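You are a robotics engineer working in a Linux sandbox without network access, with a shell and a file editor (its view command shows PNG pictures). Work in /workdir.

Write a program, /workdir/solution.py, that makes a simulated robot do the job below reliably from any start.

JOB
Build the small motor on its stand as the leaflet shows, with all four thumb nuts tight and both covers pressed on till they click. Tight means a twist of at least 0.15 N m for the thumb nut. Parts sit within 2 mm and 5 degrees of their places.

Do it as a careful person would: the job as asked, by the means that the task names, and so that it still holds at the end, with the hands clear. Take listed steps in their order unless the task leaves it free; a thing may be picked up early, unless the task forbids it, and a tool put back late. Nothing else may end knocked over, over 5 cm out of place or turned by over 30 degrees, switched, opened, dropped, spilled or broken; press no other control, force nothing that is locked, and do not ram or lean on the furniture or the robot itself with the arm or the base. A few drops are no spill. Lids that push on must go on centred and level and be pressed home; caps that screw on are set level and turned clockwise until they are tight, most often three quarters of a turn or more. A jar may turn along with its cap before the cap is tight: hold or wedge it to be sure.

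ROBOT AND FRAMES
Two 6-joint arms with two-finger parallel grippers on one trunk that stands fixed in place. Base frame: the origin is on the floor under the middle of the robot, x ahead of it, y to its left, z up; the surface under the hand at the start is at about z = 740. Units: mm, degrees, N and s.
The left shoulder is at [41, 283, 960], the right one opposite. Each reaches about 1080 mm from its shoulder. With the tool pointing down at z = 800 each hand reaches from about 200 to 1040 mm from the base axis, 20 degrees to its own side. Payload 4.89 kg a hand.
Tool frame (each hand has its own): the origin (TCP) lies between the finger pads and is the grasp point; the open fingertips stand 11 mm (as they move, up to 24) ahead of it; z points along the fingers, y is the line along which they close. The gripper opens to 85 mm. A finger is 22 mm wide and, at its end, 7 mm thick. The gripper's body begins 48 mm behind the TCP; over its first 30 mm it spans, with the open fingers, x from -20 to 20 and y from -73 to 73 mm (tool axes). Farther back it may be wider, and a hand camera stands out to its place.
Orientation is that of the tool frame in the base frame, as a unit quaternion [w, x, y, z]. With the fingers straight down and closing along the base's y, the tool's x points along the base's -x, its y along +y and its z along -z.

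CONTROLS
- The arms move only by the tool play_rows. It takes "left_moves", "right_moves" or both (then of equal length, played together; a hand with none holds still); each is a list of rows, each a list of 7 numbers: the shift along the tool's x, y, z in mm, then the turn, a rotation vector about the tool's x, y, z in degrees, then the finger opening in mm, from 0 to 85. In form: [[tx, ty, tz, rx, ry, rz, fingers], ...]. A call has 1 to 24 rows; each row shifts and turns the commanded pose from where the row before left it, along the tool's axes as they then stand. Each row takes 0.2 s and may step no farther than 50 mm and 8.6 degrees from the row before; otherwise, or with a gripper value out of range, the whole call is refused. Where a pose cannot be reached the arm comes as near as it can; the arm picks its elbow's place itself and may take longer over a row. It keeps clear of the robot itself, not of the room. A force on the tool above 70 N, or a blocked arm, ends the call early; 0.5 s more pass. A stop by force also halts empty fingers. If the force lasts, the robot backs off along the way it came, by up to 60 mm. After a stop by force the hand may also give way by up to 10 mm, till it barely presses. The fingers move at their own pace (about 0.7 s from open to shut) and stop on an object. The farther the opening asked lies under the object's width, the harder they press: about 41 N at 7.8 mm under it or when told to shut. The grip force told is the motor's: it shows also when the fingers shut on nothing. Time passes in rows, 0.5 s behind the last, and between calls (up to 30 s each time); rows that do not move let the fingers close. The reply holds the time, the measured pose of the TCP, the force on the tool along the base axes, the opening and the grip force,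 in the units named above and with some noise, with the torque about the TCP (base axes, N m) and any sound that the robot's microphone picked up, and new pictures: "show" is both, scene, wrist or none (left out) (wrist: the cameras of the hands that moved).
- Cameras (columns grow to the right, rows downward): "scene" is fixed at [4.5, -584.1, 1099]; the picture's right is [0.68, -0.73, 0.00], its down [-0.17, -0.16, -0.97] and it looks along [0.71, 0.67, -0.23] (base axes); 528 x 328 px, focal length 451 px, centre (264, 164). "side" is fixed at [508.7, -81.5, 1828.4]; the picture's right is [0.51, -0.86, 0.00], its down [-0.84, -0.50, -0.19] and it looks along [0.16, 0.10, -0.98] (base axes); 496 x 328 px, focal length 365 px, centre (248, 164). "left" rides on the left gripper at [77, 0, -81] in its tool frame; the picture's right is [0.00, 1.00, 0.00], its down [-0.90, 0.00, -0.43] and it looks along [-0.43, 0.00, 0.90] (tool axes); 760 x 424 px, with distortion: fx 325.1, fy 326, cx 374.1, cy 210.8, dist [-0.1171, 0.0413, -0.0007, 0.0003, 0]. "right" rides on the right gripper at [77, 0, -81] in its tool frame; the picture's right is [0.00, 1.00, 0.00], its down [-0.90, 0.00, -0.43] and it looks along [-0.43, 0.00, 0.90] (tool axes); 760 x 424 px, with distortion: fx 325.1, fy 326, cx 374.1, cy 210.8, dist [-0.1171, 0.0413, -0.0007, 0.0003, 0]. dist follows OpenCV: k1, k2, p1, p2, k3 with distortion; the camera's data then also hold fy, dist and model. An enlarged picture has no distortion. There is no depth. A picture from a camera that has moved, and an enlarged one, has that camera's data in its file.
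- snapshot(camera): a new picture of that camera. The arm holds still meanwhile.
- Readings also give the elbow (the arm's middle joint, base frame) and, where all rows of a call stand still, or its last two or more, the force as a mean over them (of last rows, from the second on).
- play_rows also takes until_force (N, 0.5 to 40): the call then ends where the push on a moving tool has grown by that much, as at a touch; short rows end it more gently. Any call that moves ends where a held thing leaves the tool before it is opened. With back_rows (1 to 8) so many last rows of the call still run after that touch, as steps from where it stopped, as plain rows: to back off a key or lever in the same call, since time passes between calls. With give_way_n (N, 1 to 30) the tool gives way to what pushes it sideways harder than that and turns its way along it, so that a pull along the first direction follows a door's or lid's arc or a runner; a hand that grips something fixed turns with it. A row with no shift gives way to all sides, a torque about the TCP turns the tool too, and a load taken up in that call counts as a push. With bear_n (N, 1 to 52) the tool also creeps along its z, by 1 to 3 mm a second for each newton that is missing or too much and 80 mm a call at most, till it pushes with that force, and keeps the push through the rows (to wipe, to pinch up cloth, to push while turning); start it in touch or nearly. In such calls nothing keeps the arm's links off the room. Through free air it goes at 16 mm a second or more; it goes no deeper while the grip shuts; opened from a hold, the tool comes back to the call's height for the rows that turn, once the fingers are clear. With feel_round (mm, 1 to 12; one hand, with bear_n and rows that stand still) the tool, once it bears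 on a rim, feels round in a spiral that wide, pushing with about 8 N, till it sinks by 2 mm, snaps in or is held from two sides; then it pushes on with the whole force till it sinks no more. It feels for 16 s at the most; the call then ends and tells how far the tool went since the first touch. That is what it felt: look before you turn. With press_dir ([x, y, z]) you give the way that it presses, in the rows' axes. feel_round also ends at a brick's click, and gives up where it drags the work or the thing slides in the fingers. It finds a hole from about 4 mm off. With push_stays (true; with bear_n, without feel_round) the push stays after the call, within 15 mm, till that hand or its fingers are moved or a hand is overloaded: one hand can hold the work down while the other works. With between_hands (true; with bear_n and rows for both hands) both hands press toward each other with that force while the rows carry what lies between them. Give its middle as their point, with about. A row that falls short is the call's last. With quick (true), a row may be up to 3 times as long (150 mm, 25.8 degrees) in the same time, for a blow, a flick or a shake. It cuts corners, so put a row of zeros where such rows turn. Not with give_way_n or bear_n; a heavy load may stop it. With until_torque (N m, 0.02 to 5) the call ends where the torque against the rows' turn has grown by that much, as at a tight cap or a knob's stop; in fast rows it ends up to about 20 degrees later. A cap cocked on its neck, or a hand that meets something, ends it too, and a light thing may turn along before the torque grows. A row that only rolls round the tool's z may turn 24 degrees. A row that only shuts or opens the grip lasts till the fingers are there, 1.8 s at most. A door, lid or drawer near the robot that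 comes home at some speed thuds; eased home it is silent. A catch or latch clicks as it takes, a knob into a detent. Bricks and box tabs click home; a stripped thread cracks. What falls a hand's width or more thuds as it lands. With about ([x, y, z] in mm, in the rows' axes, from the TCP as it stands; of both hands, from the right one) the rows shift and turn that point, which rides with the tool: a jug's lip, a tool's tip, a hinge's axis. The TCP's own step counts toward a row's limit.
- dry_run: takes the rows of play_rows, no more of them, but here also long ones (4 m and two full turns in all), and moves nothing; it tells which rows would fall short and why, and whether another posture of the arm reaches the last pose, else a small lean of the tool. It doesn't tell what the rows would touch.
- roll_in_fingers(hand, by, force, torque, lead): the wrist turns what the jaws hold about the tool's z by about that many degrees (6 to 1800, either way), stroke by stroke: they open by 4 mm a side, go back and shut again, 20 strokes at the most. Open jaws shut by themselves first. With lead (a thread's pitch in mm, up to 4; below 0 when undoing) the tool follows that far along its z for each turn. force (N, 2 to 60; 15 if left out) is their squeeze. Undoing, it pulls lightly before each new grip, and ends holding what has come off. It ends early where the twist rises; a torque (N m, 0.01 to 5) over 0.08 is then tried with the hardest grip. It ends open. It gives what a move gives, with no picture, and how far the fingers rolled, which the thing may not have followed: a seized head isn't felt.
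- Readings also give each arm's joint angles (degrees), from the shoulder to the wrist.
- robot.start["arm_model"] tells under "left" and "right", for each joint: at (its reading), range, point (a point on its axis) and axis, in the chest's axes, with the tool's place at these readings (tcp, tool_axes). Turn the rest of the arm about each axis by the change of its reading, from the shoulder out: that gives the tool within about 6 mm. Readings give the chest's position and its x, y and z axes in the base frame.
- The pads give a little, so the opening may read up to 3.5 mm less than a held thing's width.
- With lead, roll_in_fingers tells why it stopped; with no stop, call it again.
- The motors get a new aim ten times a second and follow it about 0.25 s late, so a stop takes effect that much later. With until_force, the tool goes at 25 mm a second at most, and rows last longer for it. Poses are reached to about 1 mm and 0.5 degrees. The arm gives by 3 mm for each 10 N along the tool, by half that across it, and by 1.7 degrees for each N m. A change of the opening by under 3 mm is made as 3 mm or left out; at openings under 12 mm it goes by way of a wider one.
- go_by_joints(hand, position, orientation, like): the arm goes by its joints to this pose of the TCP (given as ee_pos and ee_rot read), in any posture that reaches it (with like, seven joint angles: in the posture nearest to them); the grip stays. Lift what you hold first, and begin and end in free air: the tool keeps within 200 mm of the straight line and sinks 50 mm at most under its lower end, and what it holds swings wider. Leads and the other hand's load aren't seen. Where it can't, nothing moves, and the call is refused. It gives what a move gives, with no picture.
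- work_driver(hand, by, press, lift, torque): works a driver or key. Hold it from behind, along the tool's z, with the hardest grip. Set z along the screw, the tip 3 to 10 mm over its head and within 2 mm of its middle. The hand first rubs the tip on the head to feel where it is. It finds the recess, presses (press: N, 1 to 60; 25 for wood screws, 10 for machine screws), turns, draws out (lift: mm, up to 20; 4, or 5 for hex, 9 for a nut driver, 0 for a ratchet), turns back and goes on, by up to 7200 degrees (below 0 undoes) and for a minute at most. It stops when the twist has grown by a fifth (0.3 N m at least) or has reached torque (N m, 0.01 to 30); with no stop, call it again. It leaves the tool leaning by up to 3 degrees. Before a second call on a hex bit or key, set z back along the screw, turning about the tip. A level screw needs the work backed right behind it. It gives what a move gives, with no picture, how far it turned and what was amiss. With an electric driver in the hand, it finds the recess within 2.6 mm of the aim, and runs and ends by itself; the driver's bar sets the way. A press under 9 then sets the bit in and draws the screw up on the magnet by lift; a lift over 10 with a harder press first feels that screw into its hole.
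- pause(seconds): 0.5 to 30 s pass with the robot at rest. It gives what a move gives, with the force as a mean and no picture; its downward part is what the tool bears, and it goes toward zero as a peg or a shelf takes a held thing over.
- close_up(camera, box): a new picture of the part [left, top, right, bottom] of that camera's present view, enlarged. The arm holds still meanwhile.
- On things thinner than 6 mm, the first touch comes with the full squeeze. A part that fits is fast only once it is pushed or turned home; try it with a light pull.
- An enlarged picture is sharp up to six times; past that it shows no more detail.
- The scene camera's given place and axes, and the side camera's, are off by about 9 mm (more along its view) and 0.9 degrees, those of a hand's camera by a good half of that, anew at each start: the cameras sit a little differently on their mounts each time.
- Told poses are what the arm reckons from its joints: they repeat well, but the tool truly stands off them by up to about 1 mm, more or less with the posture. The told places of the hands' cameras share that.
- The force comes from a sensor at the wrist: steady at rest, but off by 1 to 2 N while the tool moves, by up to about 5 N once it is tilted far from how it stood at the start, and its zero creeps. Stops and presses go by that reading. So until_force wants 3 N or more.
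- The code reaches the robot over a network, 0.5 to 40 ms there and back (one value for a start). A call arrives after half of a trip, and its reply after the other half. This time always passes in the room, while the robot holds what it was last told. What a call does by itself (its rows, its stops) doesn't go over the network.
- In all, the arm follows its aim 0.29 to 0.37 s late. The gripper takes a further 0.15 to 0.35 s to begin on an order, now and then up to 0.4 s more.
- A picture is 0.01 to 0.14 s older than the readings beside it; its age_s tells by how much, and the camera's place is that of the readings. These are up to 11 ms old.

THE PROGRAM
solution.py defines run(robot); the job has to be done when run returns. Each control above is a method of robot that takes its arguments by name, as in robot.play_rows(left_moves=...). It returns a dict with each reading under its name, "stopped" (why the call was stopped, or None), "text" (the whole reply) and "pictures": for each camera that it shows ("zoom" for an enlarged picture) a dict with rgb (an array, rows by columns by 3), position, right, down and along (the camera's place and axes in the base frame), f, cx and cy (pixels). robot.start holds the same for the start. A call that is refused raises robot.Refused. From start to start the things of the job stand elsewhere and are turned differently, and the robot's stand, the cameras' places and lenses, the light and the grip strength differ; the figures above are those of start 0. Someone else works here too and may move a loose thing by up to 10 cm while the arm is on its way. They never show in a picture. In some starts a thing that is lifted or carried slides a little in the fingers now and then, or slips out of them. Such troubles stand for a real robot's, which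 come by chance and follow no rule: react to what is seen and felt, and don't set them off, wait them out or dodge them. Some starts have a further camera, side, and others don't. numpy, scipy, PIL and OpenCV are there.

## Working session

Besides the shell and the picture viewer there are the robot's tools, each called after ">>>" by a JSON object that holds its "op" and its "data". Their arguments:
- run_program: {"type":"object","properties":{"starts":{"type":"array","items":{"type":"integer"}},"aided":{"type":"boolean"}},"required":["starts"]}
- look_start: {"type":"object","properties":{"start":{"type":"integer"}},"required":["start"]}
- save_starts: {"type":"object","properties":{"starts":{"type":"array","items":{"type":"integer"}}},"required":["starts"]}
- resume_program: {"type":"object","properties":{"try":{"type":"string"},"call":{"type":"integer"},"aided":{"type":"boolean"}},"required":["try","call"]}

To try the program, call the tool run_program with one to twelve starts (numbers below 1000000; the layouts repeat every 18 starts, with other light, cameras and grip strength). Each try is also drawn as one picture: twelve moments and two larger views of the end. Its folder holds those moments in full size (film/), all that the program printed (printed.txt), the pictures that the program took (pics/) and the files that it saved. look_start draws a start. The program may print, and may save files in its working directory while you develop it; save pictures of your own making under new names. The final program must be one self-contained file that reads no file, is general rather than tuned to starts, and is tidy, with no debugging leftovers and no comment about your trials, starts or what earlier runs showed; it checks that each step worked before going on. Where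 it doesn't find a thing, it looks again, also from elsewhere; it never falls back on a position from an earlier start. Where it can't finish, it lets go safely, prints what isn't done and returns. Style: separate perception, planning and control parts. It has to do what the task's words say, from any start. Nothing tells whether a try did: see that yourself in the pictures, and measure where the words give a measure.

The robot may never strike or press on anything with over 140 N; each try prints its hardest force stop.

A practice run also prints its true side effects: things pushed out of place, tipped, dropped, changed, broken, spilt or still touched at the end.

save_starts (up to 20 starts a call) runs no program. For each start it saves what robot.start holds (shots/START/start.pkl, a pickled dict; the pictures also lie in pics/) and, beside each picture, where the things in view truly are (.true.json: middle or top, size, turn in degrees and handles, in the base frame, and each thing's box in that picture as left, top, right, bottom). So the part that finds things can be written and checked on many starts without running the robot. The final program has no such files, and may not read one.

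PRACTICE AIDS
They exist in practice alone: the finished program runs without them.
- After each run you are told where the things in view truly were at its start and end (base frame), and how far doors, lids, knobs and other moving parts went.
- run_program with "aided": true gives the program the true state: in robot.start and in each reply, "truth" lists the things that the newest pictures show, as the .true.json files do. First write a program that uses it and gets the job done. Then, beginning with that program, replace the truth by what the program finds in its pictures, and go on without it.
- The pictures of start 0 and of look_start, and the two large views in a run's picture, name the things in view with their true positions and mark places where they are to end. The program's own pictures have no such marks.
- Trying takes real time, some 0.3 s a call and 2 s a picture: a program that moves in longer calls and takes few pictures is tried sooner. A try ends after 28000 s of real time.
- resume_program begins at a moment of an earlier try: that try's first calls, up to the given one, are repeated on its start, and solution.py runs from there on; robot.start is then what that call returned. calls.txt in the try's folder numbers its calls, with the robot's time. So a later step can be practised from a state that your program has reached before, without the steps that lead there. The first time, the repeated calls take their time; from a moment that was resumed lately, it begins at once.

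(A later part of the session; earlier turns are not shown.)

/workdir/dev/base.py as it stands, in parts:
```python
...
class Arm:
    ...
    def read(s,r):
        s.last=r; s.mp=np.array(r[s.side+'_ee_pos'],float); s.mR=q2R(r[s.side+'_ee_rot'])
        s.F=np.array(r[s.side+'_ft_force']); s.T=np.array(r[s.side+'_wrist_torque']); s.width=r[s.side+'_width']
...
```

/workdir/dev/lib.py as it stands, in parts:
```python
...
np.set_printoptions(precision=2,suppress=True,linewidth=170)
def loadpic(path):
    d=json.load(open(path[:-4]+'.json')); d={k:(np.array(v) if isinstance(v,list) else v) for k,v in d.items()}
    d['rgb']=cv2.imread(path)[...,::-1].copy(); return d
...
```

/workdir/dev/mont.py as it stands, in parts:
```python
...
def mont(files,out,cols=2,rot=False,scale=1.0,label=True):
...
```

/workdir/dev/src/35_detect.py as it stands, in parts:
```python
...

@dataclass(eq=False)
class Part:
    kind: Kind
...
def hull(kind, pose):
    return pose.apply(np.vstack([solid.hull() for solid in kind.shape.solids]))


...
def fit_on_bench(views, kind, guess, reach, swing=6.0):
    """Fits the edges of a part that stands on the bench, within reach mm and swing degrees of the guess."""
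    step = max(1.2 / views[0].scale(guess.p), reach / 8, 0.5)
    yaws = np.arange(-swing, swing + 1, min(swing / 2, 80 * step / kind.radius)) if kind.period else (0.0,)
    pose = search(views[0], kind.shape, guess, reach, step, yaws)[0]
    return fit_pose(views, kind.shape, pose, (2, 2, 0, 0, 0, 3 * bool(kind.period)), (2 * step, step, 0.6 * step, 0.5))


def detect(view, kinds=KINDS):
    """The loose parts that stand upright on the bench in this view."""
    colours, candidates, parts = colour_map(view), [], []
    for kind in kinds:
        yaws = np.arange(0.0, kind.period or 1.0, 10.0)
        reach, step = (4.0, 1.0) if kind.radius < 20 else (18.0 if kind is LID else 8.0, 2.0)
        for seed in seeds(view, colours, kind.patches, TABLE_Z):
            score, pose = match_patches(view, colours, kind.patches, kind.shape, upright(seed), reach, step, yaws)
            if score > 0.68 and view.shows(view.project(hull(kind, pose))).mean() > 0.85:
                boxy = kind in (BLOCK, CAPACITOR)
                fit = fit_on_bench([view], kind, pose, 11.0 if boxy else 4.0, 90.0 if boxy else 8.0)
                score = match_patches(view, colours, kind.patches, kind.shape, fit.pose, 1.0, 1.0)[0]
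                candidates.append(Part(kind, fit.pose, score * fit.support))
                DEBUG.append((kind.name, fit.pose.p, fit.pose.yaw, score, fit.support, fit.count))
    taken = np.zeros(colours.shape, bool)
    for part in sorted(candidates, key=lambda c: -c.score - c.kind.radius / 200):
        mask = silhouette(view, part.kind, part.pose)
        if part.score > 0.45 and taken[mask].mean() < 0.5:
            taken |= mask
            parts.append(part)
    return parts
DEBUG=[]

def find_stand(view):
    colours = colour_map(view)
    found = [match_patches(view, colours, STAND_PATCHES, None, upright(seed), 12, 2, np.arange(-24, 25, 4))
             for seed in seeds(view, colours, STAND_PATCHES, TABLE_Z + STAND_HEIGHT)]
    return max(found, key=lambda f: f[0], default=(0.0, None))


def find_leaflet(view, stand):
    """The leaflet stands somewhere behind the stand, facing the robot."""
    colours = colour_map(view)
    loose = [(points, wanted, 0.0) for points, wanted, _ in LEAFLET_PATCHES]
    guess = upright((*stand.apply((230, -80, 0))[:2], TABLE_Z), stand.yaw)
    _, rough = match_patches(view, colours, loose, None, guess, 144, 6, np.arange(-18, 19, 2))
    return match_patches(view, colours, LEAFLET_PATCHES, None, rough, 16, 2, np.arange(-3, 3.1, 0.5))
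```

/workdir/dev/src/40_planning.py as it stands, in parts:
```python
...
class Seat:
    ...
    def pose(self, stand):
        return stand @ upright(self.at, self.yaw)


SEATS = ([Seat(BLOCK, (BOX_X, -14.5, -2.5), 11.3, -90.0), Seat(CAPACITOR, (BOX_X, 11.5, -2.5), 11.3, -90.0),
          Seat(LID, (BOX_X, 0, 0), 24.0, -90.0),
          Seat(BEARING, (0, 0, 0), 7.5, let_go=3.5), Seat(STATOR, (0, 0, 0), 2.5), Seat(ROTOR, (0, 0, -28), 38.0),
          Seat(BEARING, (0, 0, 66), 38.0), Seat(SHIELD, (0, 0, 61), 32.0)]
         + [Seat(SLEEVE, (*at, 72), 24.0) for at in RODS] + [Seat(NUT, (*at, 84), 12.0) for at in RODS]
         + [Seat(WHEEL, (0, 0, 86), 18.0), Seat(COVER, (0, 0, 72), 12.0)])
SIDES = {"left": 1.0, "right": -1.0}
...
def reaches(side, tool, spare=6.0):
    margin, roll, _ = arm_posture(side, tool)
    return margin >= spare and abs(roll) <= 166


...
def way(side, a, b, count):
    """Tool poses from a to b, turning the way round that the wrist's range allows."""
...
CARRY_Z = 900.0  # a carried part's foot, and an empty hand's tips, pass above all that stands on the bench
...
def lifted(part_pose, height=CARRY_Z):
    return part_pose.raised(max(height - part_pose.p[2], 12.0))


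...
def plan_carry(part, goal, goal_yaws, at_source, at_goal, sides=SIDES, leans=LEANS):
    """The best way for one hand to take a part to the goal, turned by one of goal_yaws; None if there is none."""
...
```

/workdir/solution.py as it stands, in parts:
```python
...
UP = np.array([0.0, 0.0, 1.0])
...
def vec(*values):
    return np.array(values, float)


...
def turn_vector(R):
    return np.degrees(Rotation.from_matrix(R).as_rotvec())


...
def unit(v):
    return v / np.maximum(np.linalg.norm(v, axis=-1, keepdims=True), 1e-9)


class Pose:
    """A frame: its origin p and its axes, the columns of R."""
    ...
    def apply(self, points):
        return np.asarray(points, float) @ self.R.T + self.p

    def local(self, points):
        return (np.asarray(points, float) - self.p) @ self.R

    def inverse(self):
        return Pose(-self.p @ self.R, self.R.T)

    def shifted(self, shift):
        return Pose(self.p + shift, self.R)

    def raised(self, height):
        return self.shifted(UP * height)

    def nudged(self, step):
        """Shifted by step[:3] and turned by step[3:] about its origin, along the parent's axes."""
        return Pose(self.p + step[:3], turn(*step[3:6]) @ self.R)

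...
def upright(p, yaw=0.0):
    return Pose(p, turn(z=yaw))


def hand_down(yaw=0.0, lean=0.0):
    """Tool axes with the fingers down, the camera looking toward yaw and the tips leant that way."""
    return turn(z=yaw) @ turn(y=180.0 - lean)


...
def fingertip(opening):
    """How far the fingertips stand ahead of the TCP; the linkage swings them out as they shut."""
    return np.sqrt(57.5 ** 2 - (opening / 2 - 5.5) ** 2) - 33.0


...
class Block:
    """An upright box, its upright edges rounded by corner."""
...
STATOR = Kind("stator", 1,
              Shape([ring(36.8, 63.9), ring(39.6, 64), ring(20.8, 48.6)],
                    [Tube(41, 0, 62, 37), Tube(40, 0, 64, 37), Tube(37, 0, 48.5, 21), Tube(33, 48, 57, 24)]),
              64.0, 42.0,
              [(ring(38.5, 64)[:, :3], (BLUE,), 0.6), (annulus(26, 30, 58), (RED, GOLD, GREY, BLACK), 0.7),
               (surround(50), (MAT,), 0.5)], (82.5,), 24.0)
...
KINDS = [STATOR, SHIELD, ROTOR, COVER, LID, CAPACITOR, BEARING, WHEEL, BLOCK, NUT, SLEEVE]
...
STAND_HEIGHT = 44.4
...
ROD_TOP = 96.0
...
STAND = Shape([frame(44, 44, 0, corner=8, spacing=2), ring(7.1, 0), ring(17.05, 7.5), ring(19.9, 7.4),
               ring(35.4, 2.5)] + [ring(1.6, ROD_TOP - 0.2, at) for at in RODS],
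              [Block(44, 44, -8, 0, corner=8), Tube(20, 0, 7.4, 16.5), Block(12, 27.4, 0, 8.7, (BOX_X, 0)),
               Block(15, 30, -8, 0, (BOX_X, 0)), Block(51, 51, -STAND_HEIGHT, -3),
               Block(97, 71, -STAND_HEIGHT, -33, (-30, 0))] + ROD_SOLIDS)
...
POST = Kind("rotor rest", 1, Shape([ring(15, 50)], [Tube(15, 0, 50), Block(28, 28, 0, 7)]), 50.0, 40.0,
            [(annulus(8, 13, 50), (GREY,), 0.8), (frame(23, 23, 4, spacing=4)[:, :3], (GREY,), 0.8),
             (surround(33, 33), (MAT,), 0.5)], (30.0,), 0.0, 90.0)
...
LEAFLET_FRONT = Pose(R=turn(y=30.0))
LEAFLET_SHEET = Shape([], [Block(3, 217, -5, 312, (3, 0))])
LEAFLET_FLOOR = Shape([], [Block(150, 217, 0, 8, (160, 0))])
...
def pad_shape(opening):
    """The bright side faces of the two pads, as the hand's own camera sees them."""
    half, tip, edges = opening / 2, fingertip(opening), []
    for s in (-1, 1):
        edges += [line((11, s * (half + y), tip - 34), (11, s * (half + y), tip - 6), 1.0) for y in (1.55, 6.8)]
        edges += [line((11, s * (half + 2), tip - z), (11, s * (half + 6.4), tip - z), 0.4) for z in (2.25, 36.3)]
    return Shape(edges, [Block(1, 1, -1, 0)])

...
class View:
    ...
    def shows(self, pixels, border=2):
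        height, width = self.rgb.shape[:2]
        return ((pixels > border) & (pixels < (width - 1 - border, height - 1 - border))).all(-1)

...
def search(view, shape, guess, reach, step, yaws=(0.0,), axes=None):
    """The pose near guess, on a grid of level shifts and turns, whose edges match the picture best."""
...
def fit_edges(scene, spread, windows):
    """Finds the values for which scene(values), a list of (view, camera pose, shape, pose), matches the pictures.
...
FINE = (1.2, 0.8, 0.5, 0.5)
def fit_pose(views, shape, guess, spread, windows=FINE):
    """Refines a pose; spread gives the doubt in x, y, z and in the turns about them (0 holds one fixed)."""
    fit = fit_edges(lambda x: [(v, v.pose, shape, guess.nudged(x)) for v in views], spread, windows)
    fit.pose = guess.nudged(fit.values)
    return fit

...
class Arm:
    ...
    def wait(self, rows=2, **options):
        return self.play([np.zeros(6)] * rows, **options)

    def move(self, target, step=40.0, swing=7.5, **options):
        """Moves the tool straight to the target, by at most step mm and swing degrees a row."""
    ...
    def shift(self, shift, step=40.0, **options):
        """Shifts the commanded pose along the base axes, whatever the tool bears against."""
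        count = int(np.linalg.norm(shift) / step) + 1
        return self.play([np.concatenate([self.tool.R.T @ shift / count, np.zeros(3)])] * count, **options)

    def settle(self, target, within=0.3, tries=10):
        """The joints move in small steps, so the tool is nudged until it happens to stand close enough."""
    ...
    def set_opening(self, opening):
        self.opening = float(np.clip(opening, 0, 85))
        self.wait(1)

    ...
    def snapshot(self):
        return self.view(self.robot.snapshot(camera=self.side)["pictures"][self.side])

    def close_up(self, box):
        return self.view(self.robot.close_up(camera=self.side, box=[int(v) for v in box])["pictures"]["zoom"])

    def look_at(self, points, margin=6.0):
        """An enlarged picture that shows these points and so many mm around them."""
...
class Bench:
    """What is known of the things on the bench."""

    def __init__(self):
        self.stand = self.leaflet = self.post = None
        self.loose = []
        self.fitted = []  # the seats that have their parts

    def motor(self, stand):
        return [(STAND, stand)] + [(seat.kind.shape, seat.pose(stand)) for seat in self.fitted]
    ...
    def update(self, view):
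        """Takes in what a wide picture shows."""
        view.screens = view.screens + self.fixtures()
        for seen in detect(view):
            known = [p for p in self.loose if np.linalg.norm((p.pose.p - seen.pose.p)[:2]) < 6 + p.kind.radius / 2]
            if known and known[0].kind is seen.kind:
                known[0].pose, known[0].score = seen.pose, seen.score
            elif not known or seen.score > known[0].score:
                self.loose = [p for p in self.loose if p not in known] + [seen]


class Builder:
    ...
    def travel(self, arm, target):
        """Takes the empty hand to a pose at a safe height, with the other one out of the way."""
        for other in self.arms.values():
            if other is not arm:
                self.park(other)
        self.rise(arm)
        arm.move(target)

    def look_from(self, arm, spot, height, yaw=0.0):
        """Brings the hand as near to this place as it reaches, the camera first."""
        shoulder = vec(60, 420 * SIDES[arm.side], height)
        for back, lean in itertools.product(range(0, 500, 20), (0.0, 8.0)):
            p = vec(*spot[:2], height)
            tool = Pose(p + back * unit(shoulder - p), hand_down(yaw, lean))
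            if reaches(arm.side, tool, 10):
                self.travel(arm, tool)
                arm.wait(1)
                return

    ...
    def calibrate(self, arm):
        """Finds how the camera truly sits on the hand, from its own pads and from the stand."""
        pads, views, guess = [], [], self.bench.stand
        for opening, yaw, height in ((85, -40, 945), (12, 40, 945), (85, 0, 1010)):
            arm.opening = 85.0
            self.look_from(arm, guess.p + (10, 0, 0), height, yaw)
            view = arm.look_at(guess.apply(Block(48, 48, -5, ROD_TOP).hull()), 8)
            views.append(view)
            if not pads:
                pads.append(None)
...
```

View /workdir/v/m.png

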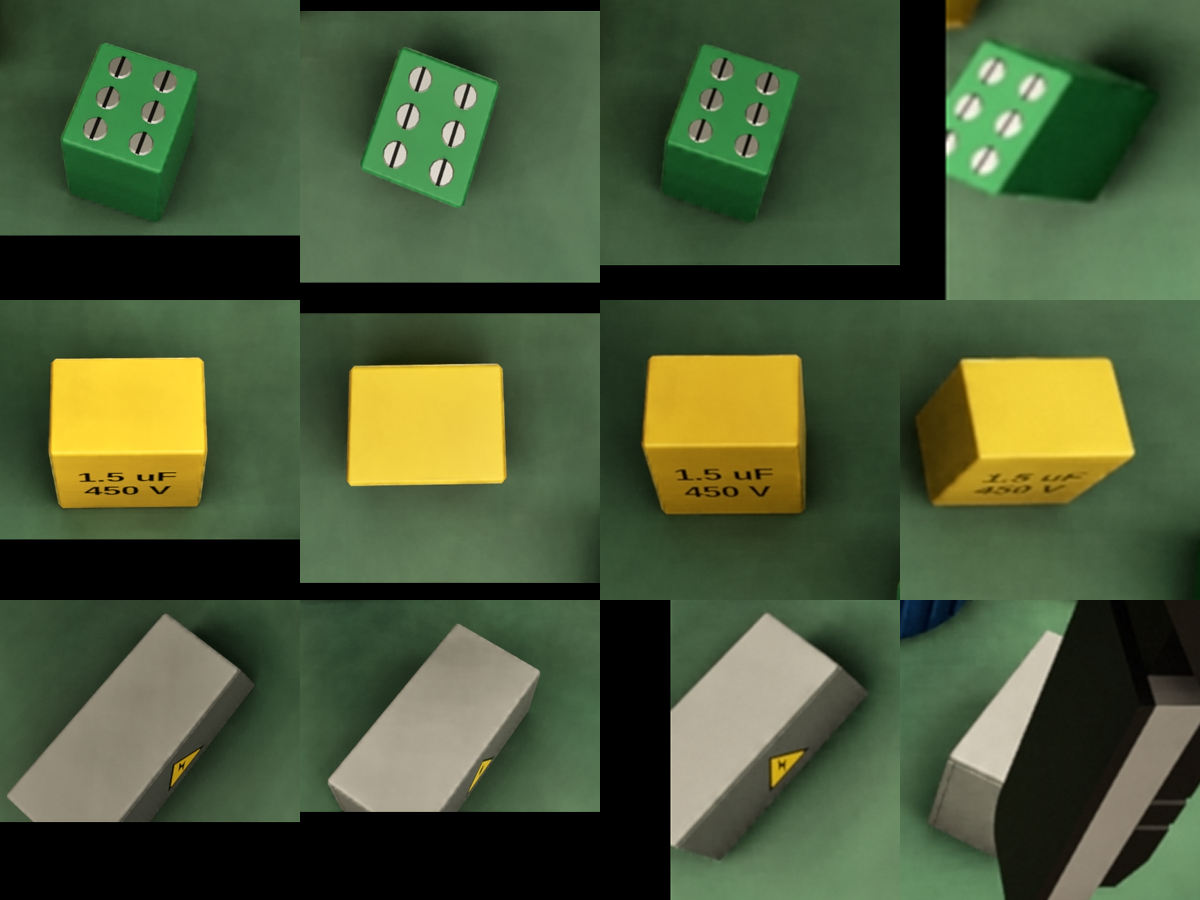

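```bash
cd /workdir && cat > dev/build.py <<'E'
"""build.py [-final] [-ck FILE] tails...   lines holding only a note(...) call are dropped in the final build"""
import glob,sys,re,base64,ast
a=sys.argv[1:]
s=''.join(open(f).read() for f in sorted(glob.glob('/workdir/dev/src/*.py')))
if a[:1]==['-final']:
    drop=set()
    for n in ast.walk(ast.parse(s)):
        if isinstance(n,ast.Expr) and isinstance(n.value,ast.Call) and getattr(n.value.func,'id','') in('note','checkpoint'):
            drop|=set(range(n.lineno,n.end_lineno+1))
    s=''.join(l for k,l in enumerate(s.splitlines(True),1) if k not in drop)
else:
    ck=None
    if a[:1]==['-ck']: ck=open(glob.glob(a[1])[0],'rb').read(); a=a[2:]
    s+='\nCK=%r\n'%(ck and base64.b64encode(ck))
    for t in ['dbg']+a: s+='\n'+open(f'/workdir/dev/{t}.py').read()
open('/workdir/solution.py','w').write(s); compile(s,'s','exec')
E
cat > dev/dbg.py <<'E'
import pickle, io, base64, time, zlib, traceback
np.set_printoptions(precision=2,suppress=True,linewidth=200)
_LOG=[]; _CALLS=[0]; _T0=time.time(); _REC=[]; _B=[None]
def _fmt(x):
    if isinstance(x,Pose): return f"<{x.p} r{turn_vector(x.R) if x.R[2,2]>0 else turn_vector(x.R@hand_down().T)}>"
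    if isinstance(x,(float,np.floating)): return f"{x:.2f}"
    if isinstance(x,(list,tuple)): return '('+' '.join(map(_fmt,x))+')'
    if isinstance(x,Kind): return x.name
    return str(x)
def note(*a):
    with open('log.txt','a') as f: f.write(f"[{_CALLS[0]}] "+' '.join(map(_fmt,a))+'\n')
def _named(): return {**{('k',k.name):k for k in KINDS+[POST]},**{('s',i):s for i,s in enumerate(SEATS)}}
class _P(pickle.Pickler):
    def persistent_id(self,o):
        if isinstance(o,_Robot): return ('robot',)
        if isinstance(o,(Kind,Seat)):
            for k,v in _named().items():
                if v is o: return k
        if isinstance(o,np.ndarray) and o.size>100000: return ('img',o.shape)
class _U(pickle.Unpickler):
    def persistent_load(self,k): return self.robot if k[0]=='robot' else np.zeros(k[1],'u1') if k[0]=='img' else _named()[k]
    def find_class(self,m,n): return globals()[n] if n in globals() and not m.startswith('numpy') else super().find_class(m,n)
def checkpoint(b,name):
    import sys,types
    m=sys.modules.get(Pose.__module__)
    if m is None or getattr(m,'Pose',None) is not Pose:
        m=types.ModuleType(Pose.__module__); m.__dict__.update(globals()); sys.modules[Pose.__module__]=m
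    f=io.BytesIO(); _P(f).dump((_CALLS[0],b)); open(f'ck_{_CALLS[0]:04d}.pkl','wb').write(zlib.compress(f.getvalue()))
    note('CHECKPOINT',name,'real',time.time()-_T0,'cpu',time.process_time())
class _Robot:
    def __init__(s,r): s._r=r; s.start=r.start; s.Refused=r.Refused
    def __getattr__(s,n):
        f=getattr(s._r,n)
        def call(**k):
            r=f(**k); _CALLS[0]+=1
            with open('replies.txt','a') as o:
                o.write(f"[{_CALLS[0]}] {n} "+' '.join(f"{a}={(str(len(v))+'x'+str(np.round(np.sum(v,0)[:6],2))+str(v[-1][6])) if a.endswith('moves') else v}" for a,v in k.items())+'\n'+'\n'.join('    '+l for l in r.get('text','').splitlines() if not any(w in l for w in('joint angles','elbow','chest')))+'\n')
            for c,p in (r.get('pictures') or {}).items():
                cv2.imwrite(f'p{_CALLS[0]:04d}.png',p['rgb'][...,::-1]); _REC.append(0)
                pickle.dump({a:b for a,b in p.items() if a!='rgb'},open(f'p{_CALLS[0]:04d}.cam','wb'))
            return r
        return call
def run(robot):
    r=_Robot(robot)
    if CK:
        u=_U(io.BytesIO(zlib.decompress(base64.b64decode(CK)))); u.robot=r; _CALLS[0],b=u.load()
    else: b=Builder(r)
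    try: main(b)
    except Exception: note(traceback.format_exc()); print(traceback.format_exc()[-1500:])
    note('END real',time.time()-_T0,'cpu',time.process_time())
def main(b): b.build()
E
python3 - <<'E'
p='/workdir/dev/src/35_detect.py'; s=open(p).read()
s=s.replace("                DEBUG.append((kind.name, fit.pose.p, fit.pose.yaw, score, fit.support, fit.count))\n","").replace("DEBUG=[]\n","\n")
open(p,'w').write(s)
p='/workdir/dev/src/40_planning.py'; s=open(p).read()
s=s.replace("@dataclass\nclass Seat","@dataclass(eq=False)\nclass Seat")
open(p,'w').write(s)
p='/workdir/dev/lib.py'; s=open(p).read()
s=s.replace("def loadpic","""def note(*a): pass
def checkpoint(*a): pass
def rundir(r): return glob.glob(f'/workdir/runs/{r}*')[0]
def pic(r,n):
    d=pickle.load(open(f'{rundir(r)}/p{n:04d}.cam','rb')); d['rgb']=cv2.imread(f'{rundir(r)}/p{n:04d}.png')[...,::-1].copy(); return d
def loadpic""",1)
open(p,'w').write(s)
E
cat > dev/src/60_job.py <<'E'

# =================================================================================================
# The job
# =================================================================================================

class Bench:
    """What is known of the things on the bench."""

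    def __init__(self):
        self.stand = self.leaflet = self.post = None
        self.loose = []
        self.fitted = []  # the seats that have their parts

    def motor(self, stand):
        return [(STAND, stand)] + [(seat.kind.shape, seat.pose(stand)) for seat in self.fitted]

    def fixtures(self, stand=None):
        things = self.motor(stand or self.stand)
        if self.leaflet:
            things += [(LEAFLET_SHEET, self.leaflet @ LEAFLET_FRONT), (LEAFLET_FLOOR, self.leaflet)]
        return things + ([(POST.shape, self.post)] if self.post else [])

    def obstacles(self, without=None):
        return self.fixtures() + [(part.kind.shape, part.pose) for part in self.loose if part is not without]

    def missing(self):
        return [kind for kind in KINDS if kind.count > sum(p.kind is kind for p in self.loose + self.fitted)]

    def update(self, view):
        """Takes in what a wide picture shows."""
        view.screens = view.screens + self.fixtures()
        for seen in detect(view, KINDS + [POST] * (self.post is None)):
            known = [p for p in self.loose if np.linalg.norm((p.pose.p - seen.pose.p)[:2]) < 6 + p.kind.radius / 2]
            if seen.kind is POST:
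                self.post = seen.pose
            elif known and known[0].kind is seen.kind:
                known[0].pose, known[0].score = seen.pose, seen.score
            elif not known or seen.score > known[0].score:
                self.loose = [p for p in self.loose if p not in known] + [seen]


class Builder:
    def __init__(self, robot):
        self.robot = robot
        self.arms = {side: Arm(robot, side) for side in SIDES}
        self.bench = Bench()

    # ---- getting about

    def rise(self, arm, height=CARRY_Z + 26):
        if arm.tool.p[2] < height - 3:
            arm.shift(UP * (height - arm.tool.p[2]), 25)

    def park(self, arm):
        home = Pose((430, 520 * SIDES[arm.side], 1000), hand_down())
        if np.linalg.norm(arm.tool.p - home.p) > 30:
            self.rise(arm)
            arm.move(home)

    def travel(self, arm, target):
        """Takes the empty hand to a pose at a safe height, with the other one out of the way."""
        for other in self.arms.values():
            if other is not arm:
                self.park(other)
        self.rise(arm)
        arm.move(target)

    def look_from(self, arm, spot, height, yaw=0.0):
        """Brings the hand as near to this place as it reaches, the camera first."""
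        shoulder = vec(60, 420 * SIDES[arm.side], height)
        for back, lean in itertools.product(range(0, 500, 20), (0.0, 8.0)):
            p = vec(*spot[:2], height)
            tool = Pose(p + back * unit(shoulder - p), hand_down(yaw, lean))
            if reaches(arm.side, tool, 10):
                self.travel(arm, tool)
                arm.wait(1)
                return

    # ---- getting to know the bench

    def calibrate(self, arm):
        """Finds how the camera truly sits on the hand, from its own pads and from the stand."""
        pads, views, guess = [], [], self.bench.stand
        for yaw, height in ((-40, 945), (40, 945), (0, 1010)):
            self.look_from(arm, guess.p + (10, 0, 0), height, yaw)
            views.append(arm.look_at(guess.apply(Block(48, 48, -5, ROD_TOP).hull()), 8))
        self.look_from(arm, guess.p + (-120, 330 * SIDES[arm.side], 0), 1010)
        for opening in (12.0, 85.0):
            arm.set_opening(opening)
            arm.wait(2)
            view = arm.close_up((190, 205, 570, 417))
            view.screens = []
            pads.append((view, pad_shape(arm.width)))
        view, shape = pads[1]
        found = [search(view, shape, view.tool.shifted(view.pose.R[:, 2] * depth), 10, 0.8, axes=view.pose.R.T[:2])
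                 for depth in np.arange(-12, 12.1, 1.5)]
        best = max(found, key=lambda f: f[1])[0]
        mount = arm.mount @ Pose(view.pose.R.T @ (view.tool.p - best.p))
        fit = fit_edges(lambda x: [(v, v.told @ mount.nudged(x), s, v.tool) for v, s in pads],
                        (2, 2, 2, 0.6, 0.6, 0.6), FINE)
        mount = mount.nudged(fit.values)
        note("pads", arm.side, mount, fit.support)
        views[0].pose = views[0].told @ mount
        stand = search(views[0], STAND, guess, 16, 2, (-4, -2, 0, 2, 4))[0]
        fit = fit_edges(lambda x: [(v, v.told @ mount.nudged(x), s, v.tool) for v, s in pads]
                        + [(v, v.told @ mount.nudged(x), STAND, stand.nudged(x[6:])) for v in views],
                        (1, 1, 1, 0.5, 0.5, 0.5, 3, 3, 2, 0, 0, 2), (3.0, 2.0) + FINE)
        arm.mount, arm.stand = mount.nudged(fit.values), stand.nudged(fit.values[6:])
        note("joint", arm.side, arm.mount, fit.support, arm.stand)
        return fit.support

    def survey(self):
        bench = self.bench
        for side, dx, dy in (("left", 90, 0), ("left", 70, 290), ("left", -130, 290), ("left", -130, 0),
                             ("right", -130, -270), ("right", 70, -270)):
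            arm = self.arms[side]
            arm.opening = 85.0
            self.look_from(arm, bench.stand.p + (dx, dy, 0), 1060)
            bench.update(arm.close_up((140, 0, 620, 268)))

    def start(self):
        bench, left = self.bench, self.arms["left"]
        self.look_from(left, (680, 100), 1060)
        score, bench.stand = find_stand(left.snapshot())
        note("stand", score, bench.stand)
        for side in ("right", "left"):
            self.calibrate(self.arms[side])
        bench.stand = left.stand
        self.look_from(left, bench.stand.p + (40, -60, 0), 1040)
        score, bench.leaflet = find_leaflet(left.snapshot(), bench.stand)
        note("leaflet", score, bench.stand.local(bench.leaflet.p), bench.leaflet.yaw)
        self.survey()
        note("parts", [(p.kind, p.pose.p[:2].round(), p.score) for p in bench.loose], "missing", bench.missing())

    # ---- taking a part

    def choose(self, seat):
        bench, plans = self.bench, []
        period = seat.kind.period
        yaws = np.arange(0, 360, period) if period else np.arange(-165, 166, 15)
        for part in bench.loose:
            if part.kind is seat.kind:
                plan = plan_carry(part, seat.pose(bench.stand).raised(seat.let_go), yaws, bench.obstacles(part),
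                                  bench.obstacles(part))
                if plan:
                    plans.append((plan, part))
        return min(plans, key=lambda found: found[0].cost)

    def see_held(self, arm, kind, held, spread):
        view = arm.look_at(hull(kind, arm.tool @ held))
        pivot = Pose((0, 0, fingertip(arm.width) - kind.depth / 2))
        moved = lambda x: pivot.nudged(x) @ pivot.inverse() @ held
        fit = fit_edges(lambda x: [(view, view.pose, kind.shape, view.tool @ moved(x))], spread, (2.0,) + FINE)
        note("held", fit.values, fit.support, fit.count)
        return moved(fit.values)

    def pick(self, part, plan):
        arm, grip, kind = self.arms[plan.grip.side], plan.grip, part.kind
        note("plan", kind, grip.side, "lean", grip.lean, "width", grip.width, grip.tool(plan.source), grip.tool(plan.goal), plan.cost)
        arm.opening = grip.opening
        tool = grip.tool(plan.source)
        self.travel(arm, tool.raised(max(CARRY_Z + 26 - tool.p[2], kind.depth + 25)))
        arm.move(tool.raised(kind.depth + 22), 25)
        arm.wait(1)
        guess = upright((*plan.source.p[:2], arm.stand.p[2] - STAND_HEIGHT), plan.source.yaw)
        view = arm.look_at(hull(kind, guess), 9)
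        fit = fit_on_bench([view], kind, guess, 6.0)
        note("on bench", fit.pose, fit.support, fit.count)
        tool = grip.tool(fit.pose)
        arm.move(tool.raised(kind.depth + 3), 10)
        arm.settle(tool.raised(kind.depth + 3), 0.4 if kind is STATOR else 0.7)
        stopped = arm.move(tool, 5, until_force=6)
        arm.settle(tool, 0.7, 3)
        note("down", stopped, arm.tool.p - tool.p, arm.force)
        arm.set_opening(0)
        arm.wait(2)
        note("shut", arm.width, arm.reply[f"{arm.side}_grasp_force"], arm.force, arm.tool.p - tool.p)
        held = arm.tool.inverse() @ fit.pose
        held.p[1] = 0
        held = self.see_held(arm, kind, held, (1, 0.3, 0.3, 0, 0.5, 1.5 * bool(kind.period)))
        arm.shift(UP * 20, 6)
        arm.wait(1)
        held = self.see_held(arm, kind, held, (1, 0.3, 0.5, 0.5, 1.5, 1.5 * bool(kind.period)))
        self.bench.loose.remove(part)
        arm.shift(UP * (CARRY_Z - (arm.tool @ held).p[2]), 20)
        return arm, held

    def over_seat(self, arm, held, seat, plan):
        """Carries the part to just above its seat; returns the tool pose at which it is seated, and the hold."""
        kind = seat.kind
        goal = seat.pose(arm.stand).nudged(vec(0, 0, 0, 0, 0, plan.goal.yaw - seat.pose(self.bench.stand).yaw))
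        arm.move(lifted(goal) @ held.inverse(), 25, 6)
        arm.move(goal.raised(seat.entry + 10) @ held.inverse(), 15)
        arm.wait(1)
        held = self.see_held(arm, kind, held, (1, 0.3, 0.5, 0.5, 1.5, 1.5 * bool(kind.period)))
        view = arm.look_at(arm.stand.apply(Block(48, 48, -5, ROD_TOP).hull()), 8)
        view.screens += [(kind.shape, view.tool @ held)] + self.bench.motor(arm.stand)[1:]
        fit = fit_pose([view], STAND, arm.stand, (1, 1, 0.5, 0, 0, 0.3), (2.0,) + FINE)
        note("stand here", fit.values, fit.support, fit.count)
        return goal.shifted(fit.values[:3]), held

    def release(self, arm, width):
        arm.set_opening(width + 8)
        arm.wait(1)
        note("open", arm.width, arm.force)
        self.rise(arm)

    def put_in(self, arm, held, seat, goal):
        tool = goal @ held.inverse()
        arm.move(tool.raised(seat.entry + 2), 5)
        arm.settle(tool.raised(seat.entry + 2))
        note("above", arm.tool.p - tool.p, arm.force)
        stopped = arm.shift(-UP * (seat.entry + 2 + 3 - seat.let_go), 3, until_force=6)
        note("touch", stopped, arm.tool.p - tool.p, arm.force)
        return tool

    def build(self):
        if self.bench.stand is None:
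            self.start()
            checkpoint(self, "start")
        for seat in SEATS:
            if seat not in self.bench.fitted:
                plan, part = self.choose(seat)
                arm, held = self.pick(part, plan)
                goal, held = self.over_seat(arm, held, seat, plan)
                self.state = (arm, held, seat, goal, plan)
                checkpoint(self, "over " + seat.kind.name)
                tool = self.put_in(arm, held, seat, goal)
                arm.wait(8, bear_n=15)
                note("pressed", arm.tool.p - tool.p, arm.force, arm.reply["text"][:200])
                self.release(arm, plan.grip.width)
                arm.look_at(arm.stand.apply(Block(70, 48, -5, 60, (-20, 0)).hull()), 8)
                self.bench.fitted.append(seat)
                checkpoint(self, "done " + seat.kind.name)
                if len(self.bench.fitted) == 2:
                    return


def run(robot):
    Builder(robot).build()
E
python3 dev/build.py
```

```text
(no output)
```

>>> {"op": "run_program", "data": {"starts": [0]}}

```text
start 0: the program ran to its end; ended at 175 s after 124 calls; force stops 0; side effects: none; picture: runs/009_start0/film.png
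truly, at the start (base frame, mm): ball bearing middle [567.0, -41.0, 745.0], turned 26.0 degrees; finned stator middle [737.0, 394.0, 772.0], turned -17.0 degrees; motor rotor middle [570.0, 223.0, 806.0], turned -127.0 degrees; ball bearing middle [582.0, 116.0, 745.0], turned -163.0 degrees; rear end shield middle [839.0, -100.0, 751.0], turned -90.0 degrees; spacer sleeve middle [808.0, -314.0, 746.0], turned 121.0 degrees; spacer sleeve middle [862.0, 113.0, 746.0], turned -128.0 degrees; spacer sleeve middle [885.0, 56.0, 746.0], turned 59.0 degrees; spacer sleeve middle [533.0, 57.0, 746.0], turned 161.0 degrees; encoder wheel middle [682.0, -260.0, 747.0], turned -139.0 degrees; run capacitor middle [727.0, 309.0, 753.0], turned -89.0 degrees; terminal block middle [700.0, 269.0, 752.0], turned -19.0 degrees; thumb nut middle [644.0, -133.0, 745.0], turned 153.0 degrees; thumb nut middle [644.0, -86.0, 745.0], turned 78.0 degrees; thumb nut middle [630.0, -176.0, 745.0], turned -109.0 degrees; thumb nut middle [731.0, -155.0, 745.0], turned -176.0 degrees
truly, at the end (base frame, mm): ball bearing middle [567.0, -41.0, 745.0], turned 26.0 degrees; finned stator middle [737.0, 394.0, 772.0], turned -17.0 degrees; motor rotor middle [570.0, 223.0, 806.0], turned -127.0 degrees; ball bearing middle [582.0, 116.0, 745.0], turned -163.0 degrees; rear end shield middle [839.0, -100.0, 751.0], turned -90.0 degrees; spacer sleeve middle [808.0, -314.0, 746.0], turned 121.0 degrees; spacer sleeve middle [862.0, 113.0, 746.0], turned -128.0 degrees; spacer sleeve middle [885.0, 56.0, 746.0], turned 59.0 degrees; spacer sleeve middle [533.0, 57.0, 746.0], turned 161.0 degrees; encoder wheel middle [682.0, -260.0, 747.0], turned -139.0 degrees; run capacitor middle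 [726.0, 307.0, 753.0], turned -94.0 degrees; terminal block middle [620.0, 279.0, 752.0], turned -8.0 degrees; thumb nut middle [644.0, -133.0, 745.0], turned 153.0 degrees; thumb nut middle [644.0, -86.0, 745.0], turned 78.0 degrees; thumb nut middle [630.0, -176.0, 745.0], turned -109.0 degrees; thumb nut middle [731.0, -155.0, 745.0], turned -176.0 degrees
```

```bash
cd /workdir; ls runs/009*; cat runs/009*/log.txt
```

```text
calls.txt
ck_0062.pkl
ck_0082.pkl
ck_0090.pkl
ck_0116.pkl
ck_0124.pkl
film
film.png
log.txt
p0004.cam
p0004.png
p0008.cam
p0008.png
p0011.cam
p0011.png
p0014.cam
p0014.png
p0019.cam
p0019.png
p0022.cam
p0022.png
p0026.cam
p0026.png
p0029.cam
p0029.png
p0032.cam
p0032.png
p0037.cam
p0037.png
p0040.cam
p0040.png
p0043.cam
p0043.png
p0046.cam
p0046.png
p0049.cam
p0049.png
p0052.cam
p0052.png
p0055.cam
p0055.png
p0059.cam
p0059.png
p0062.cam
p0062.png
p0067.cam
p0067.png
p0073.cam
p0073.png
p0076.cam
p0076.png
p0081.cam
p0081.png
p0082.cam
p0082.png
p0090.cam
p0090.png
p0095.cam
p0095.png
p0107.cam
p0107.png
p0110.cam
p0110.png
p0115.cam
p0115.png
p0116.cam
p0116.png
p0124.cam
p0124.png
pics
printed.txt
replies.txt
solution.py
[4] stand 0.98 <[754.  104.  784.4] r[0. 0. 0.]>
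[22] pads right <[-1.15 -0.51 -0.2 ] r[ 0.23 -0.02  0.13]> 0.98
[22] joint right <[-1.01 -0.46 -0.17] r[ 0.25 -0.08  0.15]> 0.86 <[750.74  99.62 785.8 ] r[ 0.    0.   -0.04]>
[40] pads left <[-2.39 -1.47 -3.66] r[ 0.3  -0.21 -0.24]> 1.00
[40] joint left <[-2.31 -1.56 -3.56] r[ 0.23 -0.24 -0.22]> 0.86 <[750.47 100.41 783.9 ] r[0.   0.   0.05]>
[43] leaflet 1.00 [205.98 -99.98 -43.9 ] -3.95
[62] parts ((rear end shield [ 840. -101.] 0.72) (spacer sleeve [864. 114.] 0.76) (spacer sleeve [887.  56.] 0.72) (stator [738. 394.] 0.76) (terminal block [701. 269.] 0.80) (capacitor [728. 310.] 0.95) (terminal box lid [638. 355.] 0.75) (bearing [584. 116.] 0.62) (rotor [570. 223.] 0.67) (bearing [568. -41.] 0.74) (thumb nut [ 732. -155.] 0.85) (thumb nut [646. -86.] 0.81) (thumb nut [ 631. -177.] 0.77) (thumb nut [ 645. -133.] 0.83) (spacer sleeve [534.  57.] 0.81) (encoder wheel [ 684. -261.] 0.70) (spacer sleeve [ 809. -314.] 0.78) (encoder cover [ 558. -231.] 0.45)) missing ()
[62] CHECKPOINT start real 223.09 cpu 19.73
[62] plan terminal block left lean 0.00 width 20.00 <[700.54 269.38 778.12] r[ 0.    0.   70.63]> <[678.28  85.85 819.52] r[-0.    0.    0.05]> 19.27
[67] on bench <[704.27 272.65 739.5 ] r[  0.     0.   160.48]> 0.01 231
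[70] down None [ 0.22 -0.48  0.01] [ 0.3 -0.1  0.4]
[72] shut 0.00 32.80 [ 0.5 -0.3  0.4] [ 0.22 -0.48  0.01]
[73] held [-0.02  0.01 -0.    0.   -0.   -0.01] 0.00 57
[76] held [ 0.03 -0.01  0.01  0.    0.   -0.03] 0.00 57
[81] held [ 0.1   0.13  0.03 -0.07 -0.01  0.43] 0.12 58
[82] stand here [-0.51  0.21 -0.24  0.    0.    0.01] 0.86 59
[82] CHECKPOINT over terminal block real 292.90 cpu 22.31
[84] above [-0.14  0.16 13.46] [-0.1 -0.2  0.5]
[85] touch None [-0.54  0.46 -2.94] [-0.3 -0.5  0.1]
[86] pressed [-1.84 -0.04 -8.24] [-9.8  1.9 14.1] t: 132.0
left_ee_pos: [674.8, 85.3, 811.0]
left_ee_rot: [0.003, -0.003, 1.0, -0.002]
left_ft_force: [-9.8, 1.9, 14.1]
left_mean force: [-7.95, 1.59, 11.85]
left_wrist_torque: [0.13, -0.07, 0.06]
left_
[88] open 28.10 [-1.1 -0.3  2.3]
[90] CHECKPOINT done terminal block real 324.23 cpu 22.36
[90] plan capacitor left lean 0.00 width 18.00 <[727.76 309.85 779.39] r[  0.    0.  -88.9]> <[678.26 111.85 820.79] r[  0.     0.   -89.95]> 17.97
[95] on bench <[727.48 309.82 739.5 ] r[ 0.    0.   90.36]> 0.79 163
[104] down None [ 0.47  0.75 -0.21] [-0.6  0.2  0.2]
[106] shut 18.00 40.90 [-0.6  0.2  0.5] [0.57 0.65 0.69]
[107] held [-0.05 -0.15 -0.07  0.    0.11 -0.24] 0.52 122
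[110] held [-0.29  0.18  0.06 -0.11 -0.9   0.34] 0.69 121
[115] held [ 0.04  0.07 -0.01 -0.11 -0.14  0.67] 0.20 85
[116] stand here [-0.25 -0.52  0.33  0.    0.   -0.1 ] 0.42 566
[116] CHECKPOINT over capacitor real 387.65 cpu 24.32
[118] above [ 0.15 -0.25 12.84] [-0.2 -0.1  0.4]
[119] touch None [-0.05 -0.05 -3.06] [ 0.3 -0.2  0.1]
[120] pressed [ -0.85  -0.25 -24.26] [-6.8  1.1  8.4] t: 170.7
left_ee_pos: [676.8, 111.2, 797.3]
left_ee_rot: [-0.004, 0.7, 0.715, 0.001]
left_ft_force: [-6.8, 1.1, 8.4]
left_mean force: [-3.6, 0.35, 6.11]
left_wrist_torque: [0.07, 0.0, 0.03]
left_width
[122] open 26.70 [-2.1 -0.8  2.8]
[124] CHECKPOINT done capacitor real 415.73 cpu 24.38
[124] END real 415.73 cpu 24.38
```

```bash
cd /workdir && cat > dev/pm.py <<'E'
"""pm.py RUN calls... [-c cols] [-s scale] : montage of the program's pictures by call number (turned upright)"""
import argparse,glob
from mont import mont
a=argparse.ArgumentParser(); a.add_argument('run'); a.add_argument('ids',nargs='+'); a.add_argument('-c',type=int,default=3); a.add_argument('-s',type=float,default=.6); a.add_argument('-o',default='m')
a=a.parse_args(); d=glob.glob(f'/workdir/runs/{a.run}*')[0]; fs=[]
for i in a.ids:
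    lo,hi=(map(int,i.split('-')) if '-' in i else (int(i),int(i)))
    for k in range(lo,hi+1): fs+=glob.glob(f'{d}/p{k:04d}.png')
mont(fs,f'/workdir/v/{a.o}.png',min(a.c,len(fs)),True,a.s)
E
python3 dev/pm.py 009 90-116; sed -n '/^\[105\]/,/^\[114\]/p' runs/009*/replies.txt | grep -v right_; ls -l --time-style=full-iso runs/009*/p00[0-9]*.png | awk '{print $7,$9}' | cut -c1-12,30- | head -32 | tr '\n' ' '
```

```text
[105] play_rows left_moves=1x[0. 0. 0. 0. 0. 0.]0.0
    t: 154.7
    left_ee_pos: [727.2, 310.1, 779.2]
    left_ee_rot: [0.001, 0.703, 0.711, -0.002]
    left_ft_force: [-0.2, 0.6, 0.2]
    left_mean force: [-0.41, 0.24, 0.37]
    left_wrist_torque: [-0.09, -0.03, 0.0]
    left_width: 18.0
    left_grasp_force: 40.9
    left joints allow a turn about the tool's z of: [80.0, -260.0]
[106] play_rows left_moves=2x[0. 0. 0. 0. 0. 0.]0.0
    t: 155.7
    left_ee_pos: [727.2, 310.1, 779.2]
    left_ee_rot: [0.001, 0.703, 0.711, -0.002]
    left_ft_force: [-0.6, 0.2, 0.5]
    left_mean force: [-0.25, 0.29, 0.2]
    left_wrist_torque: [-0.05, -0.09, 0.0]
    left_width: 18.0
    left_grasp_force: 40.9
    left joints allow a turn about the tool's z of: [80.0, -260.0]
[107] close_up camera=left box=[275, 214, 486, 332]
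    3.47 times; it has an f, cx and cy of its own
[108] play_rows left_moves=4x[ -0.08  -0.03 -20.     0.     0.     0.  ]0.0
    t: 157.2
    left_ee_pos: [727.1, 310.3, 798.3]
    left_ee_rot: [0.0, 0.703, 0.711, -0.002]
    left_ft_force: [-0.5, 0.1, -0.9]
    left_wrist_torque: [-0.01, -0.07, 0.0]
    left_width: 18.0
    left_grasp_force: 40.9
    left joints allow a turn about the tool's z of: [80.0, -260.0]
[109] play_rows left_moves=1x[0. 0. 0. 0. 0. 0.]0.0
    t: 158.0
    left_ee_pos: [727.1, 310.3, 798.3]
    left_ee_rot: [0.001, 0.703, 0.711, -0.002]
    left_ft_force: [-0.4, -0.2, -0.7]
    left_mean force: [-0.46, -0.11, -0.73]
    left_wrist_torque: [0.02, -0.04, 0.0]
    left_width: 18.0
    left_grasp_force: 40.7
    left joints allow a turn about the tool's z of: [80.0, -260.0]
[110] close_up camera=left box=[275, 214, 486, 332]
    3.47 times; it has an f, cx and cy of its own
[111] play_rows left_moves=8x[  -0.6    -0.2  -141.63    0.      0.      0.  ]0.0
    t: 159.4
    left_ee_pos: [727.2, 309.2, 874.5]
    left_ee_rot: [-0.002, 0.703, 0.711, 0.0]
    left_ft_force: [-0.2, 0.2, -0.4]
    left_wrist_torque: [-0.04, -0.03, 0.0]
    left_width: 0.0
    left_grasp_force: 33.4
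    left joints allow a turn about the tool's z of: [80.0, -260.0]
    stopped in row 5 (left hand): the held thing left the tool; the commanded pose is now the measured one
[112] play_rows left_moves=9x[-196.13  -51.73  -66.44    0.02    0.38    0.21]0.0
    t: 161.8
    left_ee_pos: [677.9, 112.2, 939.7]
    left_ee_rot: [-0.003, 0.703, 0.711, 0.002]
    left_ft_force: [-0.2, 0.4, 0.0]
    left_wrist_torque: [-0.05, -0.04, 0.0]
    left_width: 0.0
    left_grasp_force: 32.7
    left joints allow a turn about the tool's z of: [100.0, -250.0]
[113] play_rows left_moves=7x[-0.79 -0.11 97.05  0.11  0.14  0.21]0.0
    t: 163.8
    left_ee_pos: [677.6, 112.4, 842.4]
    left_ee_rot: [-0.004, 0.707, 0.708, 0.001]
    left_ft_force: [0.0, 0.3, 0.1]
    left_wrist_torque: [-0.04, 0.02, -0.01]
    left_width: 0.0
    left_grasp_force: 32.4
    left joints allow a turn about the tool's z of: [100.0, -250.0]
[114] play_rows left_moves=1x[0. 0. 0. 0. 0. 0.]0.0
16:31:05.264tart0/p0004.png 16:31:26.676tart0/p0008.png 16:31:35.784tart0/p0011.png 16:31:43.152tart0/p0014.png 16:31:55.900tart0/p0019.png 16:32:02.512tart0/p0022.png 16:32:22.160tart0/p0026.png 16:32:30.192tart0/p0029.png 16:32:36.936tart0/p0032.png 16:32:51.268tart0/p0037.png 16:32:57.456tart0/p0040.png 16:33:11.812tart0/p0043.png 16:33:20.020tart0/p0046.png 16:33:34.932tart0/p0049.png 16:33:45.772tart0/p0052.png 16:34:00.120tart0/p0055.png 16:34:25.828tart0/p0059.png 16:34:35.660tart0/p0062.png 16:35:08.504tart0/p0067.png 16:35:20.804tart0/p0073.png 16:35:27.048tart0/p0076.png 16:35:46.136tart0/p0081.png 16:35:47.944tart0/p0082.png 16:36:19.388tart0/p0090.png 16:36:36.540tart0/p0095.png 
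```

View /workdir/v/m.png

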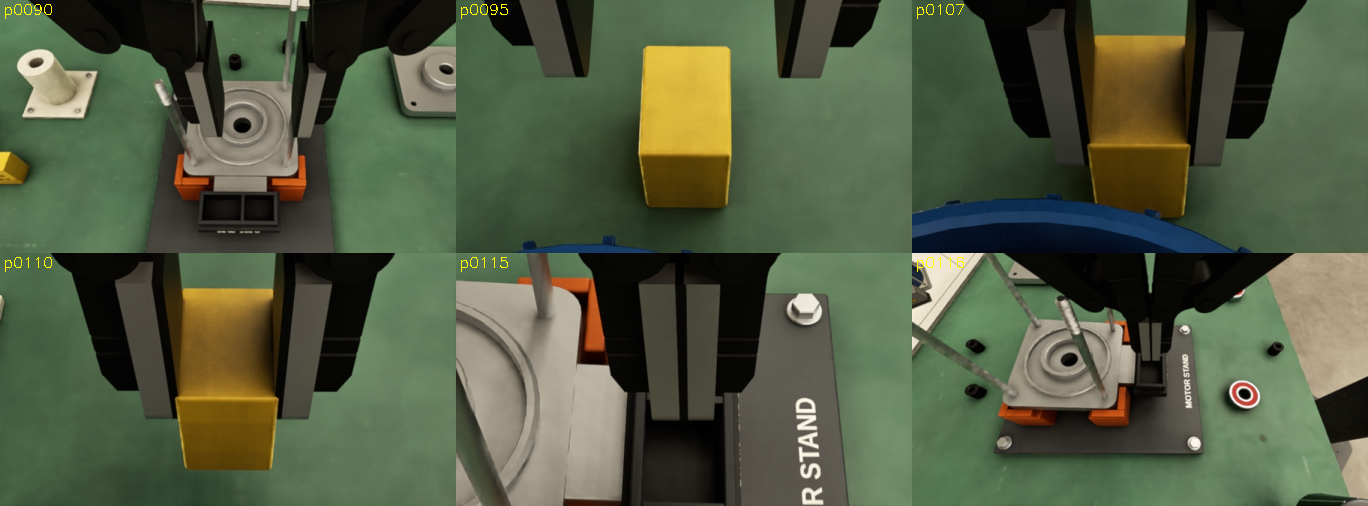

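```bash
cd /workdir && for d in runs/007_start10 runs/007_start3; do ls -l --time-style=full-iso $d $d/pics | awk '{print substr($7,1,8),$9}' | sort | sed -n '3,4p;$p' | tr '\n' ' '; echo; tail -1 $d/calls.txt; done; nproc; ps aux --sort=-%cpu | head -5 | cut -c1-200; sed -n '/^\[85\]/,/^\[88\]/p' runs/009*/replies.txt | grep -v right_
```

```text
    16:09:20 film 
54 81.5 s play_rows
    16:09:18 film 
54 82.8 s play_rows
2
USER       PID %CPU %MEM    VSZ   RSS TTY      STAT START   TIME COMMAND
root         1  0.2  0.3  64792 12908 ?        S<Ll 15:11   0:13 /process_api --firecracker-init --addr 0.0.0.0:2024 --max-ws-buffer-size 32768 --block-local-connections --log-vsock-port 5002 --contro
root      1752  0.2  0.0      0     0 ?        I    16:19   0:02 [kdamond.0]
root       807  0.0  0.0      0     0 ?        I    15:24   0:00 [kworker/1:2-events]
[85] play_rows left_moves=6x[ 0.07  0.07 16.3   0.    0.    0.  ]0.0 until_force=6
    t: 129.8
    left_ee_pos: [676.1, 85.8, 816.3]
    left_ee_rot: [0.002, -0.002, 1.0, -0.002]
    left_ft_force: [-0.3, -0.5, 0.1]
    left_wrist_torque: [0.07, -0.05, 0.02]
    left_width: 0.0
    left_grasp_force: 33.0
    left joints allow a turn about the tool's z of: [190.0, -150.0]
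[86] play_rows left_moves=8x[0. 0. 0. 0. 0. 0.]0.0 bear_n=15
    t: 132.0
    left_ee_pos: [674.8, 85.3, 811.0]
    left_ee_rot: [0.003, -0.003, 1.0, -0.002]
    left_ft_force: [-9.8, 1.9, 14.1]
    left_mean force: [-7.95, 1.59, 11.85]
    left_wrist_torque: [0.13, -0.07, 0.06]
    left_width: 0.0
    left_grasp_force: 31.3
    left joints allow a turn about the tool's z of: [190.0, -150.0]
[87] play_rows left_moves=1x[0. 0. 0. 0. 0. 0.]28.0
    t: 134.6
    left_ee_pos: [675.5, 85.4, 813.7]
    left_ee_rot: [0.005, -0.003, 1.0, -0.002]
    left_ft_force: [-0.8, -0.1, 2.2]
    left_mean force: [-0.32, -0.53, 2.57]
    left_wrist_torque: [-0.03, 0.08, 0.03]
    left_width: 28.1
    left_grasp_force: 0.1
    left joints allow a turn about the tool's z of: [190.0, -150.0]
[88] play_rows left_moves=1x[0. 0. 0. 0. 0. 0.]28.0
```

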